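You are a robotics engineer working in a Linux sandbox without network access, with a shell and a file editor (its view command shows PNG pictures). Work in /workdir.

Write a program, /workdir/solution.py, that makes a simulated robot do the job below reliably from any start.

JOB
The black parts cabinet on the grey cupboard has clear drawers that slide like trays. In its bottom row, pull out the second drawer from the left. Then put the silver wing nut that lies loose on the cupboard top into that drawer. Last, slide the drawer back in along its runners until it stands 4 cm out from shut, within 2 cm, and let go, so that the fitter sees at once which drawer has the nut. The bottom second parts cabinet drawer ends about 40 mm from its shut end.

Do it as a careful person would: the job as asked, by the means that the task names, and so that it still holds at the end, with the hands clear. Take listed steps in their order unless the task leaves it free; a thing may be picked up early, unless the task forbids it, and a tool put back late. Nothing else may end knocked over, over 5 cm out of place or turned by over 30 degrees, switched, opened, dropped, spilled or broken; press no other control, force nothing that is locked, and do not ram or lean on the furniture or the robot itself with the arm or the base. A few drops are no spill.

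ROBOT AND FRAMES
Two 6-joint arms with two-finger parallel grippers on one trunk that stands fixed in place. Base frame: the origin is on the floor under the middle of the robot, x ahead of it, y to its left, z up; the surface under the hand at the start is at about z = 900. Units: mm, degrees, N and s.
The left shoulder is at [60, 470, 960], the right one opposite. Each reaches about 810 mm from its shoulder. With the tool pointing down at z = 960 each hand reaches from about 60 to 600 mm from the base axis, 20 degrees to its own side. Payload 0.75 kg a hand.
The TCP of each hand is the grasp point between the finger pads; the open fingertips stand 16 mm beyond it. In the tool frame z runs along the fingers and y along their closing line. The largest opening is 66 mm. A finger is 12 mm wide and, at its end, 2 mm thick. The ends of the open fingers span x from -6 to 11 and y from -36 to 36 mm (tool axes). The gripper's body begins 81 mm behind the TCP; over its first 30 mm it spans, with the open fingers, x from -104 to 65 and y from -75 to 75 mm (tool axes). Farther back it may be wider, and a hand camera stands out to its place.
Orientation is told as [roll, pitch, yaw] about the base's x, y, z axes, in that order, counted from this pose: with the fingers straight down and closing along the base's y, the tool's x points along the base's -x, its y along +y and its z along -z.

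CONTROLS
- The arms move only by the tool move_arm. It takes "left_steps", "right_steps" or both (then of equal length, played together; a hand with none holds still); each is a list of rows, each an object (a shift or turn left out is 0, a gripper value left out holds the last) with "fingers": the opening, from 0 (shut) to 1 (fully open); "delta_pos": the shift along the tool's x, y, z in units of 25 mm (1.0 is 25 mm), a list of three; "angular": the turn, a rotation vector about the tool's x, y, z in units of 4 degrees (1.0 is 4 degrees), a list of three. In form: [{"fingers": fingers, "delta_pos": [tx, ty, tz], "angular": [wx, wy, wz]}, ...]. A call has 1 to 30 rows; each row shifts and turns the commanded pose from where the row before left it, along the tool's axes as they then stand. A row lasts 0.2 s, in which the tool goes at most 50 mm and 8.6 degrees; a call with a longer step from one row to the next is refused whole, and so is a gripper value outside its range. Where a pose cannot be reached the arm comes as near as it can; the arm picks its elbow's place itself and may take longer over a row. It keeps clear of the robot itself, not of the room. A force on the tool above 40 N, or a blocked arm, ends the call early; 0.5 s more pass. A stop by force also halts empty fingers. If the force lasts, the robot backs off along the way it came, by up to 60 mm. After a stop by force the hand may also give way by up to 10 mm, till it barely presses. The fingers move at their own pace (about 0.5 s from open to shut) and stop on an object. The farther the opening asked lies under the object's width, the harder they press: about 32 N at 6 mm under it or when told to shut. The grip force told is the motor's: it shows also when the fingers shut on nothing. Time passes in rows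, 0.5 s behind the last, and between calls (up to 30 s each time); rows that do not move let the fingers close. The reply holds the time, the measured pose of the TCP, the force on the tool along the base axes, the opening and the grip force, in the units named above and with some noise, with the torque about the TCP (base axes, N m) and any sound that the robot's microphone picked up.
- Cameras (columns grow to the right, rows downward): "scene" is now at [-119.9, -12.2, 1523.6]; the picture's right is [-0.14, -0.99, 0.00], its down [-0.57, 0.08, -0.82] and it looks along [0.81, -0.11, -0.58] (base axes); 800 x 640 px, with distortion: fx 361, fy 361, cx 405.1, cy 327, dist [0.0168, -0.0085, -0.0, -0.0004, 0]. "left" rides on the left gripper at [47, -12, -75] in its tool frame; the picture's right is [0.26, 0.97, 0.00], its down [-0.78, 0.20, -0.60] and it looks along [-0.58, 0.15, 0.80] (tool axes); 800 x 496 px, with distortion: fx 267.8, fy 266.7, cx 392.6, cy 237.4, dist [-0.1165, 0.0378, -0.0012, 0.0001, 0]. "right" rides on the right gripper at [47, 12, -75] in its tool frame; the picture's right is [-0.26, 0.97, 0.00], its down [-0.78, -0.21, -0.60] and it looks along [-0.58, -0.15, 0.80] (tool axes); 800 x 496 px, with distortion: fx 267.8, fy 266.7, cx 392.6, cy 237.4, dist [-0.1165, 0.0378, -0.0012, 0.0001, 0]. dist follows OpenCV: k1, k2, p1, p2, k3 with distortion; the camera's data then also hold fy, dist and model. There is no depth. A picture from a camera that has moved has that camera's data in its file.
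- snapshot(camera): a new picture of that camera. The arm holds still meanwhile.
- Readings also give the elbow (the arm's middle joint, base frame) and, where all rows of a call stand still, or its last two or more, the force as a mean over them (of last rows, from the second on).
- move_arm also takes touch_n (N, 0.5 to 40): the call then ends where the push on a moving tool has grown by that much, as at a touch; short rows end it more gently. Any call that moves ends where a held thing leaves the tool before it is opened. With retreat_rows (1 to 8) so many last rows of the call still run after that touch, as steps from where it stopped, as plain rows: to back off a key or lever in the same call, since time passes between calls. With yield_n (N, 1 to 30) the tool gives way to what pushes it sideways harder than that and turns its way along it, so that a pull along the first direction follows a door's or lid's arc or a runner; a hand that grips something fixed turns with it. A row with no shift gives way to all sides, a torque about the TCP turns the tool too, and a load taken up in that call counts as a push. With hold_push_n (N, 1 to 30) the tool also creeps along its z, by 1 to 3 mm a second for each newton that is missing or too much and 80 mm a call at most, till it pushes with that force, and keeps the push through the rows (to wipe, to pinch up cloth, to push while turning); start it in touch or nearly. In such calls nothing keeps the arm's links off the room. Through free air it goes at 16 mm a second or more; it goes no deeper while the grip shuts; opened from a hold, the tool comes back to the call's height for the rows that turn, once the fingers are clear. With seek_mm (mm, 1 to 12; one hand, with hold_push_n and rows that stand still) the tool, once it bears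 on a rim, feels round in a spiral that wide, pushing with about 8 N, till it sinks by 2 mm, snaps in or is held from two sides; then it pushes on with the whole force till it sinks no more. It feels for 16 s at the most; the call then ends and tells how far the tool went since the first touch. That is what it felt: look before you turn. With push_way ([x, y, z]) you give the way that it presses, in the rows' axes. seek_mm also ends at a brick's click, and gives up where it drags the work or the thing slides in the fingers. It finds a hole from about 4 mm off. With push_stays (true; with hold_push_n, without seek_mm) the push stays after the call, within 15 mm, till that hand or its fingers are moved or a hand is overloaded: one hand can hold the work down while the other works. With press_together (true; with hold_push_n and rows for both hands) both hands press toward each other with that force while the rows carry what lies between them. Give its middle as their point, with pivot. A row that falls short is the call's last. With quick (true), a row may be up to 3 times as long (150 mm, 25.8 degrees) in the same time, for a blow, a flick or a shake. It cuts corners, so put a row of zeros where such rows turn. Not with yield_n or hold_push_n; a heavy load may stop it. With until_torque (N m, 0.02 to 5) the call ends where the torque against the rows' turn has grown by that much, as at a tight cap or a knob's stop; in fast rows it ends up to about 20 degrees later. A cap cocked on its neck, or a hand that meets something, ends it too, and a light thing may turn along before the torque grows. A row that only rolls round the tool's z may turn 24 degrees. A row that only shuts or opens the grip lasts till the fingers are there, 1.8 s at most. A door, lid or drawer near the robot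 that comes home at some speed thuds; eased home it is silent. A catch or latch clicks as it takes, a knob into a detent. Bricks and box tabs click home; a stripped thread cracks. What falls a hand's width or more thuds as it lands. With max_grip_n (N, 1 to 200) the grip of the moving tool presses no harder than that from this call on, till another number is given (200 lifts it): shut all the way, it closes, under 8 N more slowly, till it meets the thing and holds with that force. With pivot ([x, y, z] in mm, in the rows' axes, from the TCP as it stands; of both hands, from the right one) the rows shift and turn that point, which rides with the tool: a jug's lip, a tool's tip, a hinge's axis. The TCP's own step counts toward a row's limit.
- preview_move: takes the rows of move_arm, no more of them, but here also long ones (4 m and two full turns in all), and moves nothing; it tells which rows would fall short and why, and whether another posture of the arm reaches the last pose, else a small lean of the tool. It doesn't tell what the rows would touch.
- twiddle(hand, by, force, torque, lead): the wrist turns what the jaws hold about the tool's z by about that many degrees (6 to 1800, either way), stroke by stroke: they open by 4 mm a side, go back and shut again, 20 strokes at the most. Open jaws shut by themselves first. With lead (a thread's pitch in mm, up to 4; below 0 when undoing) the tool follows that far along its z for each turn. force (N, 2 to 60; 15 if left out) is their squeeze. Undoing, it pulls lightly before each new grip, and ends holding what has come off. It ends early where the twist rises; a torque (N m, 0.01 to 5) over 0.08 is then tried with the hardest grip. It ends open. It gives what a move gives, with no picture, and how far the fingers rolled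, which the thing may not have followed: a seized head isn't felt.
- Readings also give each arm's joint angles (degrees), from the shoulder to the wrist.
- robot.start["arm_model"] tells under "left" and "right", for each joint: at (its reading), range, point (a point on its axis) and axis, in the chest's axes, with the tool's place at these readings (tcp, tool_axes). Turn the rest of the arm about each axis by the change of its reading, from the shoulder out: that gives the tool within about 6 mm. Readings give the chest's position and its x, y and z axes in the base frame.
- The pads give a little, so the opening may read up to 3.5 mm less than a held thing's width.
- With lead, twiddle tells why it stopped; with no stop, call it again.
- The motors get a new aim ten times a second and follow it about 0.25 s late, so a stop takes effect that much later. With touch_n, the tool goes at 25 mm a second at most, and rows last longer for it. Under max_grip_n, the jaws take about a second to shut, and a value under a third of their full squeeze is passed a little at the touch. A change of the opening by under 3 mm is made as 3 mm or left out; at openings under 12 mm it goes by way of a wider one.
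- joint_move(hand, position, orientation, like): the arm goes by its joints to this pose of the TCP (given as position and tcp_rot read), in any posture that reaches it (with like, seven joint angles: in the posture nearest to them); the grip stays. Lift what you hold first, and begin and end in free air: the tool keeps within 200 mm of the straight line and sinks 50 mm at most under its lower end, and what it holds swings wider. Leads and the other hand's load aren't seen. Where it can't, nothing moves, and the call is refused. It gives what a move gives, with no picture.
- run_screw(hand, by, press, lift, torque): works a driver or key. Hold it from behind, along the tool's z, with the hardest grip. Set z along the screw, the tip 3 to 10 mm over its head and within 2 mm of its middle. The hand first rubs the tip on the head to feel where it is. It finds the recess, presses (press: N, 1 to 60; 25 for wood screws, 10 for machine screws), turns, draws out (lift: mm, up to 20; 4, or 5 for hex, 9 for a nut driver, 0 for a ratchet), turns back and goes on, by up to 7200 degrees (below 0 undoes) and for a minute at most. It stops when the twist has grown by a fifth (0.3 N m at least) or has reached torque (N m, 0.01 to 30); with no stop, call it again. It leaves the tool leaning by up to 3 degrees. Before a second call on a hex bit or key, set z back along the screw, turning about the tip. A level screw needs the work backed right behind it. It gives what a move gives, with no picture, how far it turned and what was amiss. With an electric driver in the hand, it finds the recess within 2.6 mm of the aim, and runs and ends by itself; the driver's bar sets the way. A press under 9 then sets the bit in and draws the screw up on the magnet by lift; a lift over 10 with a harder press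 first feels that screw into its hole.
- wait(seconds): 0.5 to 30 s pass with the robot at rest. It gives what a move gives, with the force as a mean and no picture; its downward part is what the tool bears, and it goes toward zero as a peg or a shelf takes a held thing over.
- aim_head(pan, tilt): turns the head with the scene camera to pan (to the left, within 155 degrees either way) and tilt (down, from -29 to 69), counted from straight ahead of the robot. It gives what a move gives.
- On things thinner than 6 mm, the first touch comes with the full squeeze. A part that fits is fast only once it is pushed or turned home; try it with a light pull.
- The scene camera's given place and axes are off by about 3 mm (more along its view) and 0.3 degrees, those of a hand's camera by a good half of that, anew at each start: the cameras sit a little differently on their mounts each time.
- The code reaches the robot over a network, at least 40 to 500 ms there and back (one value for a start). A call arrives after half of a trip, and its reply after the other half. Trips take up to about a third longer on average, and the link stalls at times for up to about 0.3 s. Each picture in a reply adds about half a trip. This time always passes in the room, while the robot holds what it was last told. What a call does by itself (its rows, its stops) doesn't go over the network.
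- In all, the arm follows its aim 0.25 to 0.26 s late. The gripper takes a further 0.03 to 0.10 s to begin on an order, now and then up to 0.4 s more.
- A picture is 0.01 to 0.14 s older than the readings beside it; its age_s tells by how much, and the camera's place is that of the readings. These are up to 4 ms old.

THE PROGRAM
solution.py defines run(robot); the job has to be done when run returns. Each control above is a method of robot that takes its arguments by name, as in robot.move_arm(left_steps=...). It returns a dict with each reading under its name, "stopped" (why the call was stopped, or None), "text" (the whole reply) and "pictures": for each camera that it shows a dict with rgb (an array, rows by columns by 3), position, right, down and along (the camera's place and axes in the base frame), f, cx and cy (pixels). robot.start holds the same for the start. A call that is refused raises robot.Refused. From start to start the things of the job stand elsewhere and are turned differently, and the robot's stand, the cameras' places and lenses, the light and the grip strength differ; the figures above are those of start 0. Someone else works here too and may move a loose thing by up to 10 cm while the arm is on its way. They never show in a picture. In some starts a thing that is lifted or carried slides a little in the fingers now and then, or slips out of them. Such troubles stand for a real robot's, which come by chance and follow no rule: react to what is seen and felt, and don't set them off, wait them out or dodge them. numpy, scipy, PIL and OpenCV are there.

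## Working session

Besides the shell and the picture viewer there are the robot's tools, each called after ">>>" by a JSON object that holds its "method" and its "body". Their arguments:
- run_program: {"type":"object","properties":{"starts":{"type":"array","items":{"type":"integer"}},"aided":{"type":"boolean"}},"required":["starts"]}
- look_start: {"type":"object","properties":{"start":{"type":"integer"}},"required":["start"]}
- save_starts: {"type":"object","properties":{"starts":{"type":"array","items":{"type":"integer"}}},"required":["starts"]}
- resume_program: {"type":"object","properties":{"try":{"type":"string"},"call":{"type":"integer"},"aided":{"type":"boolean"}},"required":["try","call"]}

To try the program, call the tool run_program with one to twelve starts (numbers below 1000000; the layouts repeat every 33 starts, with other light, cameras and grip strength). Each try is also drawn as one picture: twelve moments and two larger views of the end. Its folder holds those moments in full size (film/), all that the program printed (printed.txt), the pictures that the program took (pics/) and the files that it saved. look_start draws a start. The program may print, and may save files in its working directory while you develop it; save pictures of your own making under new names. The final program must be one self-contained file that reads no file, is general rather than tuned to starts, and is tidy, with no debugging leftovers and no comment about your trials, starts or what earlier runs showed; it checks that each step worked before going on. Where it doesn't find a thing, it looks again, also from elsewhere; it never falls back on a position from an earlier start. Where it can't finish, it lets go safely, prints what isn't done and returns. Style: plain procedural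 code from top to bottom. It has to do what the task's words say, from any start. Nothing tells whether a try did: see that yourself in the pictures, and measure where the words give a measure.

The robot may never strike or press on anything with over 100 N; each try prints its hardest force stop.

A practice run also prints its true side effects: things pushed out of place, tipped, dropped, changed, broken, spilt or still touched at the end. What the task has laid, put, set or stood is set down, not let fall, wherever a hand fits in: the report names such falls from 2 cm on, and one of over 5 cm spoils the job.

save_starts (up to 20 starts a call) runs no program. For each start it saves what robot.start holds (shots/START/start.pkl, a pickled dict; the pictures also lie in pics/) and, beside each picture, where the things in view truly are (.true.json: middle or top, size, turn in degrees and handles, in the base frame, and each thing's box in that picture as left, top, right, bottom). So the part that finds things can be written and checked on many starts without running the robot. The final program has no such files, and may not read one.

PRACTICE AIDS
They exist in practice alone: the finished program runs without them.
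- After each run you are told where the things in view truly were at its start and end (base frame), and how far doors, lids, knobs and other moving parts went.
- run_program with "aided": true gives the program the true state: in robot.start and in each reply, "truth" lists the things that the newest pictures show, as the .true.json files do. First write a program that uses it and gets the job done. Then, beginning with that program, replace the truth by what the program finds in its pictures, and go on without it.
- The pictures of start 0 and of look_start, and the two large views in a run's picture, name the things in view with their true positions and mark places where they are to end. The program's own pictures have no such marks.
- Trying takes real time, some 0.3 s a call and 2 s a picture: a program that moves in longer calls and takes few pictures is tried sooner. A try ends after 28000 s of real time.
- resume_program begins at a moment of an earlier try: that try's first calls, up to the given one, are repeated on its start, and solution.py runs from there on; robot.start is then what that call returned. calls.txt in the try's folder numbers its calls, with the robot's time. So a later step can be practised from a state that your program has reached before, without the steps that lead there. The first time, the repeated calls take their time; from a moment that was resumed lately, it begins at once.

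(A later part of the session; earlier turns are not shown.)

>>> {"method": "run_program", "body": {"starts": [403,413,416,420,425,400,405,408,410,418,422,427]}}

```text
start 403: the program ran to its end; ended at 188 s after 122 calls; force stops 0; side effects: none; picture: runs/028_start403/film.png
truly, at the start (base frame, mm): bottom second parts cabinet drawer middle [688.0, 68.0, 929.0], slid to 0.0 (shut 0.0, open 125.0); wing nut middle [509.0, -87.0, 910.0], turned -168.0 degrees; bottom second parts cabinet drawer inside top [690.0, 68.0, 912.0], turned -90.0 degrees; washer middle [665.0, -126.0, 1132.0], turned -70.0 degrees; nut middle [664.0, 72.0, 1135.0], turned -74.0 degrees; washer middle [664.0, 162.0, 1132.0], turned -76.0 degrees; measuring jug middle [544.0, -350.0, 972.0], turned -70.0 degrees; nut middle [664.0, 169.0, 1062.0], turned -57.0 degrees; top right parts cabinet drawer middle [688.0, -125.0, 1148.0], slid to 0.0 (shut 0.0, open 125.0); top second parts cabinet drawer middle [688.0, 68.0, 1148.0], slid to 0.0 (shut 0.0, open 125.0); top left parts cabinet drawer middle [688.0, 166.0, 1148.0], slid to 0.0 (shut 0.0, open 125.0); top third parts cabinet drawer middle [688.0, -29.0, 1148.0], slid to 0.0 (shut 0.0, open 125.0); second right parts cabinet drawer middle [688.0, -125.0, 1075.0], slid to 0.0 (shut 0.0, open 125.0); second second parts cabinet drawer middle [688.0, 68.0, 1075.0], slid to 0.0 (shut 0.0, open 125.0); second left parts cabinet drawer middle [688.0, 166.0, 1075.0], slid to 0.0 (shut 0.0, open 125.0); second third parts cabinet drawer middle [688.0, -29.0, 1075.0], slid to 0.0 (shut 0.0, open 125.0)
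truly, at the end (base frame, mm): bottom second parts cabinet drawer middle [649.0, 68.0, 929.0], slid to 38.8 (shut 0.0, open 125.0); wing nut middle [651.0, 61.0, 921.0], turned 177.0 degrees; bottom second parts cabinet drawer inside top [651.0, 68.0, 912.0], turned -90.0 degrees; safety goggles middle [518.0, 530.0, 997.0], turned -100.0 degrees; measuring jug middle [544.0, -350.0, 972.0], turned -70.0 degrees; top tool cabinet drawer middle [469.0, 700.0, 872.0], slid to 0.0 (shut 0.0, open 375.0)
truly, parts that move: bottom second parts cabinet drawer slides from 0 (shut) to 125 (open) mm: 0 at the start, 0 to 123.9 on the way, 38.8 at the end; top right parts cabinet drawer slides from 0 (shut) to 125 (open) mm: 0 at the start, 0 to 0 on the way, 0 at the end; top second parts cabinet drawer slides from 0 (shut) to 125 (open) mm: 0 at the start, 0 to 0 on the way, 0 at the end; top left parts cabinet drawer slides from 0 (shut) to 125 (open) mm: 0 at the start, 0 to 0 on the way, 0 at the end; top third parts cabinet drawer slides from 0 (shut) to 125 (open) mm: 0 at the start, 0 to 0 on the way, 0 at the end; second right parts cabinet drawer slides from 0 (shut) to 125 (open) mm: 0 at the start, 0 to 0 on the way, 0 at the end; second second parts cabinet drawer slides from 0 (shut) to 125 (open) mm: 0 at the start, 0 to 0 on the way, 0 at the end; second left parts cabinet drawer slides from 0 (shut) to 125 (open) mm: 0 at the start, 0 to 0 on the way, 0 at the end
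Done: the wing nut is in the drawer, which stands 40 mm out.

start 413: the program ran to its end; ended at 154 s after 87 calls; force stops 0; side effects: none; picture: runs/028_start413/film.png
truly, at the start (base frame, mm): bottom second parts cabinet drawer middle [788.0, 169.0, 929.0], slid to 0.0 (shut 0.0, open 125.0); wing nut middle [500.0, 50.0, 910.0], turned -117.0 degrees; bottom second parts cabinet drawer inside top [790.0, 169.0, 912.0], turned -90.0 degrees; measuring jug middle [594.0, -250.0, 972.0], turned -70.0 degrees
truly, at the end (base frame, mm): bottom second parts cabinet drawer middle [752.0, 169.0, 929.0], slid to 35.6 (shut 0.0, open 125.0); wing nut middle [752.0, 159.0, 921.0], turned -3.0 degrees; bottom second parts cabinet drawer inside top [754.0, 169.0, 912.0], turned -90.0 degrees; safety goggles middle [618.0, 630.0, 997.0], turned -100.0 degrees; measuring jug middle [594.0, -250.0, 972.0], turned -70.0 degrees
truly, parts that move: bottom second parts cabinet drawer slides from 0 (shut) to 125 (open) mm: 0 at the start, 0 to 122.9 on the way, 35.6 at the end; second left parts cabinet drawer slides from 0 (shut) to 125 (open) mm: 0 at the start, 0 to 0 on the way, 0 at the end; second second parts cabinet drawer slides from 0 (shut) to 125 (open) mm: 0 at the start, 0 to 0 on the way, 0 at the end; third left parts cabinet drawer slides from 0 (shut) to 125 (open) mm: 0 at the start, 0 to 0 on the way, 0 at the end; third second parts cabinet drawer slides from 0 (shut) to 125 (open) mm: 0 at the start, 0 to 0 on the way, 0 at the end; top left parts cabinet drawer slides from 0 (shut) to 125 (open) mm: 0 at the start, 0 to 0 on the way, 0 at the end; top second parts cabinet drawer slides from 0 (shut) to 125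 (open) mm: 0 at the start, 0 to 0 on the way, 0 at the end; bottom left parts cabinet drawer slides from 0 (shut) to 125 (open) mm: 0 at the start, 0 to 0 on the way, 0 at the end
Done: the wing nut is in the drawer, which stands 40 mm out.

start 416: the program ran to its end; ended at 122 s after 79 calls; force stops 0; side effects: none; picture: runs/028_start416/film.png
truly, at the start (base frame, mm): bottom second parts cabinet drawer middle [638.0, -382.0, 929.0], slid to 0.0 (shut 0.0, open 125.0); wing nut middle [373.0, -485.0, 910.0], turned 160.0 degrees; bottom second parts cabinet drawer inside top [640.0, -382.0, 912.0], turned -90.0 degrees; torch middle [468.0, 400.0, 982.0], turned -70.0 degrees; nut middle [614.0, -378.0, 1135.0], turned -74.0 degrees; washer middle [614.0, -288.0, 1132.0], turned -76.0 degrees; top second parts cabinet drawer middle [638.0, -382.0, 1148.0], slid to 0.0 (shut 0.0, open 125.0); top third parts cabinet drawer middle [638.0, -478.0, 1148.0], slid to 0.0 (shut 0.0, open 125.0); second second parts cabinet drawer middle [638.0, -382.0, 1075.0], slid to 0.0 (shut 0.0, open 125.0); nut middle [614.0, -281.0, 1062.0], turned -57.0 degrees; washer middle [615.0, -576.0, 1132.0], turned -70.0 degrees; second third parts cabinet drawer middle [638.0, -478.0, 1075.0], slid to 0.0 (shut 0.0, open 125.0); top left parts cabinet drawer middle [638.0, -284.0, 1148.0], slid to 0.0 (shut 0.0, open 125.0); nut middle [659.0, -381.0, 1135.0], turned -55.0 degrees; second left parts cabinet drawer middle [638.0, -284.0, 1075.0], slid to 0.0 (shut 0.0, open 125.0); top right parts cabinet drawer middle [638.0, -575.0, 1148.0], slid to 0.0 (shut 0.0, open 125.0)
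truly, at the end (base frame, mm): bottom second parts cabinet drawer middle [600.0, -382.0, 929.0], slid to 37.8 (shut 0.0, open 125.0); wing nut middle [596.0, -378.0, 921.0], turned -179.0 degrees; bottom second parts cabinet drawer inside top [602.0, -382.0, 912.0], turned -90.0 degrees; torch middle [468.0, 400.0, 982.0], turned -70.0 degrees; nut middle [614.0, -378.0, 1135.0], turned -74.0 degrees; washer middle [615.0, -576.0, 1132.0], turned -70.0 degrees; top third parts cabinet drawer middle [638.0, -478.0, 1148.0], slid to 0.0 (shut 0.0, open 125.0); second third parts cabinet drawer middle [638.0, -478.0, 1075.0], slid to 0.0 (shut 0.0, open 125.0); top second parts cabinet drawer middle [638.0, -382.0, 1148.0], slid to 0.0 (shut 0.0, open 125.0); top right parts cabinet drawer middle [638.0, -575.0, 1148.0], slid to 0.0 (shut 0.0, open 125.0); second second parts cabinet drawer middle [638.0, -382.0, 1075.0], slid to 0.0 (shut 0.0, open 125.0); washer middle [614.0, -288.0, 1132.0], turned -76.0 degrees; second right parts cabinet drawer middle [638.0, -575.0, 1075.0], slid to 0.0 (shut 0.0, open 125.0); top tool cabinet drawer middle [419.0, 250.0, 872.0], slid to 0.0 (shut 0.0, open 375.0); nut middle [659.0, -381.0, 1135.0], turned -55.0 degrees; third third parts cabinet drawer middle [638.0, -478.0, 1002.0], slid to 0.0 (shut 0.0, open 125.0)
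truly, parts that move: bottom second parts cabinet drawer slides from 0 (shut) to 125 (open) mm: 0 at the start, 0 to 124.7 on the way, 37.8 at the end; top second parts cabinet drawer slides from 0 (shut) to 125 (open) mm: 0 at the start, 0 to 0 on the way, 0 at the end; top third parts cabinet drawer slides from 0 (shut) to 125 (open) mm: 0 at the start, 0 to 0 on the way, 0 at the end; second second parts cabinet drawer slides from 0 (shut) to 125 (open) mm: 0 at the start, 0 to 0 on the way, 0 at the end; second third parts cabinet drawer slides from 0 (shut) to 125 (open) mm: 0 at the start, 0 to 0 on the way, 0 at the end; top left parts cabinet drawer slides from 0 (shut) to 125 (open) mm: 0 at the start, 0 to 0 on the way, 0 at the end; second left parts cabinet drawer slides from 0 (shut) to 125 (open) mm: 0 at the start, 0 to 0 on the way, 0 at the end; top right parts cabinet drawer slides from 0 (shut) to 125 (open) mm: 0 at the start, 0 to 0 on the way, 0 at the end
Done: the wing nut is in the drawer, which stands 40 mm out.

start 420: the program ran to its end; ended at 168 s after 101 calls; force stops 0; side effects: none; picture: runs/028_start420/film.png
truly, at the start (base frame, mm): bottom second parts cabinet drawer middle [638.0, 19.0, 929.0], slid to 0.0 (shut 0.0, open 125.0); wing nut middle [419.0, -40.0, 910.0], turned 107.0 degrees; bottom second parts cabinet drawer inside top [640.0, 19.0, 912.0], turned -90.0 degrees; washer middle [615.0, -176.0, 1132.0], turned -70.0 degrees; nut middle [614.0, 22.0, 1135.0], turned -74.0 degrees; top third parts cabinet drawer middle [638.0, -78.0, 1148.0], slid to 0.0 (shut 0.0, open 125.0); washer middle [614.0, 112.0, 1132.0], turned -76.0 degrees; second third parts cabinet drawer middle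 [638.0, -78.0, 1075.0], slid to 0.0 (shut 0.0, open 125.0); top right parts cabinet drawer middle [638.0, -175.0, 1148.0], slid to 0.0 (shut 0.0, open 125.0); nut middle [614.0, 119.0, 1062.0], turned -57.0 degrees; top second parts cabinet drawer middle [638.0, 19.0, 1148.0], slid to 0.0 (shut 0.0, open 125.0); second right parts cabinet drawer middle [638.0, -175.0, 1075.0], slid to 0.0 (shut 0.0, open 125.0); second second parts cabinet drawer middle [638.0, 19.0, 1075.0], slid to 0.0 (shut 0.0, open 125.0); top left parts cabinet drawer middle [638.0, 116.0, 1148.0], slid to 0.0 (shut 0.0, open 125.0); third third parts cabinet drawer middle [638.0, -78.0, 1002.0], slid to 0.0 (shut 0.0, open 125.0); washer middle [660.0, -173.0, 1132.0], turned -60.0 degrees
truly, at the end (base frame, mm): bottom second parts cabinet drawer middle [596.0, 19.0, 929.0], slid to 41.6 (shut 0.0, open 125.0); wing nut middle [600.0, 9.0, 921.0], turned -177.0 degrees; bottom second parts cabinet drawer inside top [598.0, 19.0, 912.0], turned -90.0 degrees; safety goggles middle [468.0, 480.0, 997.0], turned -100.0 degrees; measuring jug middle [495.0, -400.0, 972.0], turned -70.0 degrees; top tool cabinet drawer middle [419.0, 650.0, 872.0], slid to 0.0 (shut 0.0, open 375.0); torch middle [468.0, 800.0, 982.0], turned -70.0 degrees
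truly, parts that move: bottom second parts cabinet drawer slides from 0 (shut) to 125 (open) mm: 0 at the start, 0 to 124.2 on the way, 41.6 at the end; top third parts cabinet drawer slides from 0 (shut) to 125 (open) mm: 0 at the start, 0 to 0 on the way, 0 at the end; second third parts cabinet drawer slides from 0 (shut) to 125 (open) mm: 0 at the start, 0 to 0 on the way, 0 at the end; top right parts cabinet drawer slides from 0 (shut) to 125 (open) mm: 0 at the start, 0 to 0 on the way, 0 at the end; top second parts cabinet drawer slides from 0 (shut) to 125 (open) mm: 0 at the start, 0 to 0 on the way, 0 at the end; second right parts cabinet drawer slides from 0 (shut) to 125 (open) mm: 0 at the start, 0 to 0 on the way, 0 at the end; second second parts cabinet drawer slides from 0 (shut) to 125 (open) mm: 0 at the start, 0 to 0 on the way, 0 at the end; top left parts cabinet drawer slides from 0 (shut) to 125 (open) mm: 0 at the start, 0 to 0 on the way, 0 at the end
Done: the wing nut is in the drawer, which stands 41 mm out.

start 425: the program ran to its end; ended at 214 s after 108 calls; force stops 0; side effects: none; picture: runs/028_start425/film.png
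truly, at the start (base frame, mm): bottom second parts cabinet drawer middle [688.0, 68.0, 929.0], slid to 0.0 (shut 0.0, open 125.0); wing nut middle [421.0, -74.0, 910.0], turned -118.0 degrees; bottom second parts cabinet drawer inside top [690.0, 68.0, 912.0], turned -90.0 degrees; washer middle [664.0, -126.0, 1132.0], turned -70.0 degrees; washer middle [665.0, 162.0, 1132.0], turned -76.0 degrees; nut middle [665.0, 72.0, 1135.0], turned -74.0 degrees; measuring jug middle [527.0, -350.0, 972.0], turned -70.0 degrees; nut middle [665.0, 169.0, 1062.0], turned -57.0 degrees; top right parts cabinet drawer middle [688.0, -126.0, 1148.0], slid to 0.0 (shut 0.0, open 125.0); top third parts cabinet drawer middle [688.0, -29.0, 1148.0], slid to 0.0 (shut 0.0, open 125.0); top left parts cabinet drawer middle [688.0, 165.0, 1148.0], slid to 0.0 (shut 0.0, open 125.0); top second parts cabinet drawer middle [688.0, 68.0, 1148.0], slid to 0.0 (shut 0.0, open 125.0); second right parts cabinet drawer middle [688.0, -126.0, 1075.0], slid to 0.0 (shut 0.0, open 125.0); second third parts cabinet drawer middle [688.0, -29.0, 1075.0], slid to 0.0 (shut 0.0, open 125.0); second left parts cabinet drawer middle [688.0, 165.0, 1075.0], slid to 0.0 (shut 0.0, open 125.0); second second parts cabinet drawer middle [688.0, 68.0, 1075.0], slid to 0.0 (shut 0.0, open 125.0)
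truly, at the end (base frame, mm): bottom second parts cabinet drawer middle [648.0, 68.0, 929.0], slid to 40.3 (shut 0.0, open 125.0); wing nut middle [639.0, 54.0, 922.0], turned -147.0 degrees; bottom second parts cabinet drawer inside top [649.0, 68.0, 912.0], turned -90.0 degrees; safety goggles middle [518.0, 530.0, 997.0], turned -100.0 degrees; measuring jug middle [527.0, -350.0, 972.0], turned -70.0 degrees; top tool cabinet drawer middle [469.0, 700.0, 872.0], slid to 0.0 (shut 0.0, open 375.0)
truly, parts that move: bottom second parts cabinet drawer slides from 0 (shut) to 125 (open) mm: 0 at the start, 0 to 124.8 on the way, 40.3 at the end; top right parts cabinet drawer slides from 0 (shut) to 125 (open) mm: 0 at the start, 0 to 0 on the way, 0 at the end; top third parts cabinet drawer slides from 0 (shut) to 125 (open) mm: 0 at the start, 0 to 0 on the way, 0 at the end; top left parts cabinet drawer slides from 0 (shut) to 125 (open) mm: 0 at the start, 0 to 0 on the way, 0 at the end; top second parts cabinet drawer slides from 0 (shut) to 125 (open) mm: 0 at the start, 0 to 0 on the way, 0 at the end; second right parts cabinet drawer slides from 0 (shut) to 125 (open) mm: 0 at the start, 0 to 0 on the way, 0 at the end; second third parts cabinet drawer slides from 0 (shut) to 125 (open) mm: 0 at the start, 0 to 0 on the way, 0 at the end; second left parts cabinet drawer slides from 0 (shut) to 125 (open) mm: 0 at the start, 0 to 0 on the way, 0 at the end
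Done: the wing nut is in the drawer, which stands 40 mm out.

start 400: the program ran to its end; ended at 118 s after 75 calls; force stops 0; side effects: none; picture: runs/028_start400/film.png
truly, at the start (base frame, mm): bottom second parts cabinet drawer middle [688.0, 169.0, 929.0], slid to 0.0 (shut 0.0, open 125.0); wing nut middle [380.0, 97.0, 910.0], turned 144.0 degrees; bottom second parts cabinet drawer inside top [690.0, 169.0, 912.0], turned -90.0 degrees; nut middle [664.0, 172.0, 1135.0], turned -74.0 degrees; measuring jug middle [534.0, -250.0, 972.0], turned -70.0 degrees; washer middle [664.0, 262.0, 1132.0], turned -76.0 degrees; nut middle [664.0, 269.0, 1062.0], turned -57.0 degrees; top second parts cabinet drawer middle [688.0, 169.0, 1148.0], slid to 0.0 (shut 0.0, open 125.0); top left parts cabinet drawer middle [688.0, 266.0, 1148.0], slid to 0.0 (shut 0.0, open 125.0); second second parts cabinet drawer middle [688.0, 169.0, 1075.0], slid to 0.0 (shut 0.0, open 125.0); second left parts cabinet drawer middle [688.0, 266.0, 1075.0], slid to 0.0 (shut 0.0, open 125.0); top third parts cabinet drawer middle [688.0, 72.0, 1148.0], slid to 0.0 (shut 0.0, open 125.0); nut middle [709.0, 169.0, 1135.0], turned -55.0 degrees; second third parts cabinet drawer middle [688.0, 72.0, 1075.0], slid to 0.0 (shut 0.0, open 125.0); washer middle [709.0, 267.0, 1132.0], turned -64.0 degrees; third second parts cabinet drawer middle [688.0, 169.0, 1002.0], slid to 0.0 (shut 0.0, open 125.0)
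truly, at the end (base frame, mm): bottom second parts cabinet drawer middle [648.0, 169.0, 929.0], slid to 39.5 (shut 0.0, open 125.0); wing nut middle [651.0, 170.0, 921.0], turned -178.0 degrees; safety goggles middle [518.0, 630.0, 997.0], turned -100.0 degrees; measuring jug middle [534.0, -250.0, 972.0], turned -70.0 degrees
truly, parts that move: bottom second parts cabinet drawer slides from 0 (shut) to 125 (open) mm: 0 at the start, 0 to 124.8 on the way, 39.5 at the end; top second parts cabinet drawer slides from 0 (shut) to 125 (open) mm: 0 at the start, 0 to 0 on the way, 0 at the end; top left parts cabinet drawer slides from 0 (shut) to 125 (open) mm: 0 at the start, 0 to 0 on the way, 0 at the end; second second parts cabinet drawer slides from 0 (shut) to 125 (open) mm: 0 at the start, 0 to 0 on the way, 0 at the end; second left parts cabinet drawer slides from 0 (shut) to 125 (open) mm: 0 at the start, 0 to 0 on the way, 0 at the end; top third parts cabinet drawer slides from 0 (shut) to 125 (open) mm: 0 at the start, 0 to 0 on the way, 0 at the end; second third parts cabinet drawer slides from 0 (shut) to 125 (open) mm: 0 at the start, 0 to 0 on the way, 0 at the end; third second parts cabinet drawer slides from 0 (shut) to 125 (open) mm: 0 at the start, 0 to 0 on the way, 0 at the end
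Done: the wing nut is in the drawer, which stands 40 mm out.

start 405: the program ran to its end; ended at 209 s after 119 calls; force stops 0; side effects: none; picture: runs/028_start405/film.png
truly, at the start (base frame, mm): bottom second parts cabinet drawer middle [638.0, 19.0, 929.0], slid to 0.0 (shut 0.0, open 125.0); wing nut middle [442.0, -56.0, 910.0], turned 122.0 degrees; bottom second parts cabinet drawer inside top [640.0, 19.0, 912.0], turned -90.0 degrees; washer middle [615.0, -176.0, 1132.0], turned -70.0 degrees; washer middle [614.0, 112.0, 1132.0], turned -76.0 degrees; nut middle [614.0, 119.0, 1062.0], turned -57.0 degrees; nut middle [614.0, 22.0, 1135.0], turned -74.0 degrees; top third parts cabinet drawer middle [638.0, -78.0, 1148.0], slid to 0.0 (shut 0.0, open 125.0); top right parts cabinet drawer middle [638.0, -175.0, 1148.0], slid to 0.0 (shut 0.0, open 125.0); top left parts cabinet drawer middle [638.0, 116.0, 1148.0], slid to 0.0 (shut 0.0, open 125.0); second left parts cabinet drawer middle [638.0, 116.0, 1075.0], slid to 0.0 (shut 0.0, open 125.0); second third parts cabinet drawer middle [638.0, -78.0, 1075.0], slid to 0.0 (shut 0.0, open 125.0); second right parts cabinet drawer middle [638.0, -175.0, 1075.0], slid to 0.0 (shut 0.0, open 125.0); top second parts cabinet drawer middle [638.0, 19.0, 1148.0], slid to 0.0 (shut 0.0, open 125.0); washer middle [660.0, -173.0, 1132.0], turned -60.0 degrees; washer middle [659.0, 117.0, 1132.0], turned -64.0 degrees
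truly, at the end (base frame, mm): bottom second parts cabinet drawer middle [599.0, 19.0, 929.0], slid to 38.8 (shut 0.0, open 125.0); wing nut middle [601.0, 8.0, 921.0], turned 179.0 degrees; safety goggles middle [468.0, 480.0, 997.0], turned -100.0 degrees; measuring jug middle [495.0, -400.0, 972.0], turned -70.0 degrees; top tool cabinet drawer middle [419.0, 650.0, 872.0], slid to 0.0 (shut 0.0, open 375.0); torch middle [468.0, 800.0, 982.0], turned -70.0 degrees
truly, parts that move: bottom second parts cabinet drawer slides from 0 (shut) to 125 (open) mm: 0 at the start, 0 to 124.8 on the way, 38.8 at the end; top third parts cabinet drawer slides from 0 (shut) to 125 (open) mm: 0 at the start, 0 to 0 on the way, 0 at the end; top right parts cabinet drawer slides from 0 (shut) to 125 (open) mm: 0 at the start, 0 to 0 on the way, 0 at the end; top left parts cabinet drawer slides from 0 (shut) to 125 (open) mm: 0 at the start, 0 to 0 on the way, 0 at the end; second left parts cabinet drawer slides from 0 (shut) to 125 (open) mm: 0 at the start, 0 to 0 on the way, 0 at the end; second third parts cabinet drawer slides from 0 (shut) to 125 (open) mm: 0 at the start, 0 to 0 on the way, 0 at the end; second right parts cabinet drawer slides from 0 (shut) to 125 (open) mm: 0 at the start, 0 to 0 on the way, 0 at the end; top second parts cabinet drawer slides from 0 (shut) to 125 (open) mm: 0 at the start, 0 to 0 on the way, 0 at the end
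Done: the wing nut is in the drawer, which stands 39 mm out.

start 408: the program ran to its end; ended at 131 s after 81 calls; force stops 0; side effects: none; picture: runs/028_start408/film.png
truly, at the start (base frame, mm): bottom second parts cabinet drawer middle [638.0, 18.0, 929.0], slid to 0.0 (shut 0.0, open 125.0); wing nut middle [332.0, -76.0, 910.0], turned -55.0 degrees; bottom second parts cabinet drawer inside top [640.0, 18.0, 912.0], turned -90.0 degrees; washer middle [614.0, -176.0, 1132.0], turned -70.0 degrees; washer middle [615.0, 112.0, 1132.0], turned -76.0 degrees; nut middle [615.0, 119.0, 1062.0], turned -57.0 degrees; nut middle [615.0, 22.0, 1135.0], turned -74.0 degrees; top third parts cabinet drawer middle [638.0, -79.0, 1148.0], slid to 0.0 (shut 0.0, open 125.0); top right parts cabinet drawer middle [638.0, -176.0, 1148.0], slid to 0.0 (shut 0.0, open 125.0); top left parts cabinet drawer middle [638.0, 115.0, 1148.0], slid to 0.0 (shut 0.0, open 125.0); second third parts cabinet drawer middle [638.0, -79.0, 1075.0], slid to 0.0 (shut 0.0, open 125.0); second right parts cabinet drawer middle [638.0, -176.0, 1075.0], slid to 0.0 (shut 0.0, open 125.0); second left parts cabinet drawer middle [638.0, 115.0, 1075.0], slid to 0.0 (shut 0.0, open 125.0); top second parts cabinet drawer middle [638.0, 18.0, 1148.0], slid to 0.0 (shut 0.0, open 125.0); second second parts cabinet drawer middle [638.0, 18.0, 1075.0], slid to 0.0 (shut 0.0, open 125.0); washer middle [659.0, -173.0, 1132.0], turned -60.0 degrees
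truly, at the end (base frame, mm): bottom second parts cabinet drawer middle [597.0, 18.0, 929.0], slid to 41.0 (shut 0.0, open 125.0); wing nut middle [599.0, 12.0, 921.0], turned -4.0 degrees; bottom second parts cabinet drawer inside top [599.0, 18.0, 912.0], turned -90.0 degrees; safety goggles middle [468.0, 480.0, 997.0], turned -100.0 degrees; measuring jug middle [403.0, -435.0, 972.0], turned -70.0 degrees; top tool cabinet drawer middle [419.0, 650.0, 872.0], slid to 0.0 (shut 0.0, open 375.0); torch middle [468.0, 800.0, 982.0], turned -70.0 degrees
truly, parts that move: bottom second parts cabinet drawer slides from 0 (shut) to 125 (open) mm: 0 at the start, 0 to 124.3 on the way, 41 at the end; top third parts cabinet drawer slides from 0 (shut) to 125 (open) mm: 0 at the start, 0 to 0 on the way, 0 at the end; top right parts cabinet drawer slides from 0 (shut) to 125 (open) mm: 0 at the start, 0 to 0 on the way, 0 at the end; top left parts cabinet drawer slides from 0 (shut) to 125 (open) mm: 0 at the start, 0 to 0 on the way, 0 at the end; second third parts cabinet drawer slides from 0 (shut) to 125 (open) mm: 0 at the start, 0 to 0 on the way, 0 at the end; second right parts cabinet drawer slides from 0 (shut) to 125 (open) mm: 0 at the start, 0 to 0 on the way, 0 at the end; second left parts cabinet drawer slides from 0 (shut) to 125 (open) mm: 0 at the start, 0 to 0 on the way, 0 at the end; top second parts cabinet drawer slides from 0 (shut) to 125 (open) mm: 0 at the start, 0 to 0 on the way, 0 at the end
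Done: the wing nut is in the drawer, which stands 41 mm out.

start 410: the program ran to its end; ended at 132 s after 77 calls; force stops 0; side effects: none; picture: runs/028_start410/film.png
truly, at the start (base frame, mm): bottom second parts cabinet drawer middle [638.0, 19.0, 929.0], slid to 0.0 (shut 0.0, open 125.0); wing nut middle [359.0, -84.0, 910.0], turned 158.0 degrees; bottom second parts cabinet drawer inside top [640.0, 19.0, 912.0], turned -90.0 degrees; washer middle [614.0, 112.0, 1132.0], turned -76.0 degrees; nut middle [614.0, 22.0, 1135.0], turned -74.0 degrees; nut middle [614.0, 119.0, 1062.0], turned -57.0 degrees; washer middle [615.0, -176.0, 1132.0], turned -70.0 degrees; top left parts cabinet drawer middle [638.0, 116.0, 1148.0], slid to 0.0 (shut 0.0, open 125.0); second left parts cabinet drawer middle [638.0, 116.0, 1075.0], slid to 0.0 (shut 0.0, open 125.0); top second parts cabinet drawer middle [638.0, 19.0, 1148.0], slid to 0.0 (shut 0.0, open 125.0); second second parts cabinet drawer middle [638.0, 19.0, 1075.0], slid to 0.0 (shut 0.0, open 125.0); top third parts cabinet drawer middle [638.0, -78.0, 1148.0], slid to 0.0 (shut 0.0, open 125.0); top right parts cabinet drawer middle [638.0, -175.0, 1148.0], slid to 0.0 (shut 0.0, open 125.0); washer middle [659.0, 117.0, 1132.0], turned -64.0 degrees; second third parts cabinet drawer middle [638.0, -78.0, 1075.0], slid to 0.0 (shut 0.0, open 125.0); second right parts cabinet drawer middle [638.0, -175.0, 1075.0], slid to 0.0 (shut 0.0, open 125.0)
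truly, at the end (base frame, mm): bottom second parts cabinet drawer middle [599.0, 19.0, 929.0], slid to 38.5 (shut 0.0, open 125.0); wing nut middle [594.0, -2.0, 918.0], turned 170.0 degrees; bottom second parts cabinet drawer inside top [601.0, 19.0, 912.0], turned -90.0 degrees; safety goggles middle [468.0, 480.0, 997.0], turned -100.0 degrees; measuring jug middle [522.0, -400.0, 972.0], turned -70.0 degrees; top tool cabinet drawer middle [419.0, 650.0, 872.0], slid to 0.0 (shut 0.0, open 375.0); torch middle [468.0, 800.0, 982.0], turned -70.0 degrees
truly, parts that move: bottom second parts cabinet drawer slides from 0 (shut) to 125 (open) mm: 0 at the start, 0 to 124.7 on the way, 38.5 at the end; top left parts cabinet drawer slides from 0 (shut) to 125 (open) mm: 0 at the start, 0 to 0 on the way, 0 at the end; second left parts cabinet drawer slides from 0 (shut) to 125 (open) mm: 0 at the start, 0 to 0 on the way, 0 at the end; top second parts cabinet drawer slides from 0 (shut) to 125 (open) mm: 0 at the start, 0 to 0 on the way, 0 at the end; second second parts cabinet drawer slides from 0 (shut) to 125 (open) mm: 0 at the start, 0 to 0 on the way, 0 at the end; top third parts cabinet drawer slides from 0 (shut) to 125 (open) mm: 0 at the start, 0 to 0 on the way, 0 at the end; top right parts cabinet drawer slides from 0 (shut) to 125 (open) mm: 0 at the start, 0 to 0 on the way, 0 at the end; second third parts cabinet drawer slides from 0 (shut) to 125 (open) mm: 0 at the start, 0 to 0 on the way, 0 at the end
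Done: the wing nut is in the drawer, which stands 39 mm out.

start 418: the program ran to its end; ended at 237 s after 128 calls; force stops 0; side effects: none; picture: runs/028_start418/film.png
truly, at the start (base frame, mm): bottom second parts cabinet drawer middle [638.0, 68.0, 929.0], slid to 0.0 (shut 0.0, open 125.0); wing nut middle [323.0, -103.0, 910.0], turned 51.0 degrees; bottom second parts cabinet drawer inside top [640.0, 68.0, 912.0], turned -90.0 degrees; washer middle [615.0, 162.0, 1132.0], turned -76.0 degrees; nut middle [615.0, 169.0, 1062.0], turned -57.0 degrees; nut middle [615.0, 72.0, 1135.0], turned -74.0 degrees; top left parts cabinet drawer middle [638.0, 165.0, 1148.0], slid to 0.0 (shut 0.0, open 125.0); second left parts cabinet drawer middle [638.0, 165.0, 1075.0], slid to 0.0 (shut 0.0, open 125.0); top second parts cabinet drawer middle [638.0, 68.0, 1148.0], slid to 0.0 (shut 0.0, open 125.0); washer middle [614.0, -126.0, 1132.0], turned -70.0 degrees; washer middle [660.0, 166.0, 1132.0], turned -64.0 degrees; second second parts cabinet drawer middle [638.0, 68.0, 1075.0], slid to 0.0 (shut 0.0, open 125.0); nut middle [660.0, 166.0, 1062.0], turned -25.0 degrees; third left parts cabinet drawer middle [638.0, 165.0, 1002.0], slid to 0.0 (shut 0.0, open 125.0); measuring jug middle [472.0, -350.0, 972.0], turned -70.0 degrees; nut middle [660.0, 69.0, 1135.0], turned -55.0 degrees
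truly, at the end (base frame, mm): bottom second parts cabinet drawer middle [599.0, 68.0, 929.0], slid to 38.7 (shut 0.0, open 125.0); wing nut middle [598.0, 64.0, 921.0], turned -23.0 degrees; bottom second parts cabinet drawer inside top [601.0, 68.0, 912.0], turned -90.0 degrees; safety goggles middle [468.0, 530.0, 997.0], turned -100.0 degrees; measuring jug middle [472.0, -350.0, 972.0], turned -70.0 degrees; top tool cabinet drawer middle [419.0, 700.0, 872.0], slid to 0.0 (shut 0.0, open 375.0)
truly, parts that move: bottom second parts cabinet drawer slides from 0 (shut) to 125 (open) mm: 0 at the start, 0 to 124.8 on the way, 38.7 at the end; top left parts cabinet drawer slides from 0 (shut) to 125 (open) mm: 0 at the start, 0 to 0 on the way, 0 at the end; second left parts cabinet drawer slides from 0 (shut) to 125 (open) mm: 0 at the start, 0 to 0 on the way, 0 at the end; top second parts cabinet drawer slides from 0 (shut) to 125 (open) mm: 0 at the start, 0 to 0 on the way, 0 at the end; second second parts cabinet drawer slides from 0 (shut) to 125 (open) mm: 0 at the start, 0 to 0 on the way, 0 at the end; third left parts cabinet drawer slides from 0 (shut) to 125 (open) mm: 0 at the start, 0 to 0 on the way, 0 at the end; top right parts cabinet drawer slides from 0 (shut) to 125 (open) mm: 0 at the start, 0 to 0 on the way, 0 at the end; top third parts cabinet drawer slides from 0 (shut) to 125 (open) mm: 0 at the start, 0 to 0 on the way, 0 at the end
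Done: the wing nut is in the drawer, which stands 38 mm out.

start 422: the program ran to its end; ended at 116 s after 68 calls; force stops 0; side effects: none; picture: runs/028_start422/film.png
truly, at the start (base frame, mm): bottom second parts cabinet drawer middle [638.0, 68.0, 929.0], slid to 0.0 (shut 0.0, open 125.0); wing nut middle [385.0, -44.0, 910.0], turned -49.0 degrees; bottom second parts cabinet drawer inside top [640.0, 68.0, 912.0], turned -90.0 degrees; washer middle [615.0, 162.0, 1132.0], turned -76.0 degrees; nut middle [615.0, 169.0, 1062.0], turned -57.0 degrees; nut middle [615.0, 72.0, 1135.0], turned -74.0 degrees; top left parts cabinet drawer middle [638.0, 165.0, 1148.0], slid to 0.0 (shut 0.0, open 125.0); second left parts cabinet drawer middle [638.0, 165.0, 1075.0], slid to 0.0 (shut 0.0, open 125.0); washer middle [614.0, -126.0, 1132.0], turned -70.0 degrees; top second parts cabinet drawer middle [638.0, 68.0, 1148.0], slid to 0.0 (shut 0.0, open 125.0); washer middle [660.0, 166.0, 1132.0], turned -64.0 degrees; second second parts cabinet drawer middle [638.0, 68.0, 1075.0], slid to 0.0 (shut 0.0, open 125.0); third left parts cabinet drawer middle [638.0, 165.0, 1002.0], slid to 0.0 (shut 0.0, open 125.0); nut middle [660.0, 166.0, 1062.0], turned -25.0 degrees; top right parts cabinet drawer middle [638.0, -126.0, 1148.0], slid to 0.0 (shut 0.0, open 125.0); nut middle [660.0, 69.0, 1135.0], turned -55.0 degrees
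truly, at the end (base frame, mm): bottom second parts cabinet drawer middle [598.0, 68.0, 929.0], slid to 39.6 (shut 0.0, open 125.0); wing nut middle [596.0, 71.0, 921.0], turned -1.0 degrees; bottom second parts cabinet drawer inside top [600.0, 68.0, 912.0], turned -90.0 degrees; safety goggles middle [468.0, 530.0, 997.0], turned -100.0 degrees; measuring jug middle [544.0, -350.0, 972.0], turned -70.0 degrees; top tool cabinet drawer middle [419.0, 700.0, 872.0], slid to 0.0 (shut 0.0, open 375.0)
truly, parts that move: bottom second parts cabinet drawer slides from 0 (shut) to 125 (open) mm: 0 at the start, 0 to 124.4 on the way, 39.6 at the end; top left parts cabinet drawer slides from 0 (shut) to 125 (open) mm: 0 at the start, 0 to 0 on the way, 0 at the end; second left parts cabinet drawer slides from 0 (shut) to 125 (open) mm: 0 at the start, 0 to 0 on the way, 0 at the end; top second parts cabinet drawer slides from 0 (shut) to 125 (open) mm: 0 at the start, 0 to 0 on the way, 0 at the end; second second parts cabinet drawer slides from 0 (shut) to 125 (open) mm: 0 at the start, 0 to 0 on the way, 0 at the end; third left parts cabinet drawer slides from 0 (shut) to 125 (open) mm: 0 at the start, 0 to 0 on the way, 0 at the end; top right parts cabinet drawer slides from 0 (shut) to 125 (open) mm: 0 at the start, 0 to 0 on the way, 0 at the end; top third parts cabinet drawer slides from 0 (shut) to 125 (open) mm: 0 at the start, 0 to 0 on the way, 0 at the end
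Done: the wing nut is in the drawer, which stands 40 mm out.

start 427: the program ran to its end; ended at 179 s after 108 calls; force stops 0; side effects: none; picture: runs/028_start427/film.png
truly, at the start (base frame, mm): bottom second parts cabinet drawer middle [638.0, 18.0, 929.0], slid to 0.0 (shut 0.0, open 125.0); wing nut middle [365.0, -128.0, 910.0], turned 24.0 degrees; bottom second parts cabinet drawer inside top [640.0, 18.0, 912.0], turned -90.0 degrees; washer middle [615.0, 112.0, 1132.0], turned -76.0 degrees; nut middle [615.0, 22.0, 1135.0], turned -74.0 degrees; washer middle [614.0, -176.0, 1132.0], turned -70.0 degrees; nut middle [615.0, 119.0, 1062.0], turned -57.0 degrees; top third parts cabinet drawer middle [638.0, -79.0, 1148.0], slid to 0.0 (shut 0.0, open 125.0); top left parts cabinet drawer middle [638.0, 115.0, 1148.0], slid to 0.0 (shut 0.0, open 125.0); top second parts cabinet drawer middle [638.0, 18.0, 1148.0], slid to 0.0 (shut 0.0, open 125.0); top right parts cabinet drawer middle [638.0, -176.0, 1148.0], slid to 0.0 (shut 0.0, open 125.0); second third parts cabinet drawer middle [638.0, -79.0, 1075.0], slid to 0.0 (shut 0.0, open 125.0); second left parts cabinet drawer middle [638.0, 115.0, 1075.0], slid to 0.0 (shut 0.0, open 125.0); second second parts cabinet drawer middle [638.0, 18.0, 1075.0], slid to 0.0 (shut 0.0, open 125.0); second right parts cabinet drawer middle [638.0, -176.0, 1075.0], slid to 0.0 (shut 0.0, open 125.0); washer middle [660.0, 116.0, 1132.0], turned -64.0 degrees
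truly, at the end (base frame, mm): bottom second parts cabinet drawer middle [597.0, 18.0, 929.0], slid to 40.7 (shut 0.0, open 125.0); wing nut middle [596.0, 12.0, 921.0], turned -1.0 degrees; bottom second parts cabinet drawer inside top [599.0, 18.0, 912.0], turned -90.0 degrees; safety goggles middle [468.0, 480.0, 997.0], turned -100.0 degrees; measuring jug middle [463.0, -400.0, 972.0], turned -70.0 degrees; top tool cabinet drawer middle [419.0, 650.0, 872.0], slid to 0.0 (shut 0.0, open 375.0); torch middle [468.0, 800.0, 982.0], turned -70.0 degrees
truly, parts that move: bottom second parts cabinet drawer slides from 0 (shut) to 125 (open) mm: 0 at the start, 0 to 124.8 on the way, 40.7 at the end; top third parts cabinet drawer slides from 0 (shut) to 125 (open) mm: 0 at the start, 0 to 0 on the way, 0 at the end; top left parts cabinet drawer slides from 0 (shut) to 125 (open) mm: 0 at the start, 0 to 0 on the way, 0 at the end; top second parts cabinet drawer slides from 0 (shut) to 125 (open) mm: 0 at the start, 0 to 0 on the way, 0 at the end; top right parts cabinet drawer slides from 0 (shut) to 125 (open) mm: 0 at the start, 0 to 0 on the way, 0 at the end; second third parts cabinet drawer slides from 0 (shut) to 125 (open) mm: 0 at the start, 0 to 0 on the way, 0 at the end; second left parts cabinet drawer slides from 0 (shut) to 125 (open) mm: 0 at the start, 0 to 0 on the way, 0 at the end; second second parts cabinet drawer slides from 0 (shut) to 125 (open) mm: 0 at the start, 0 to 0 on the way, 0 at the end
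Done: the wing nut is in the drawer, which stands 40 mm out.
```

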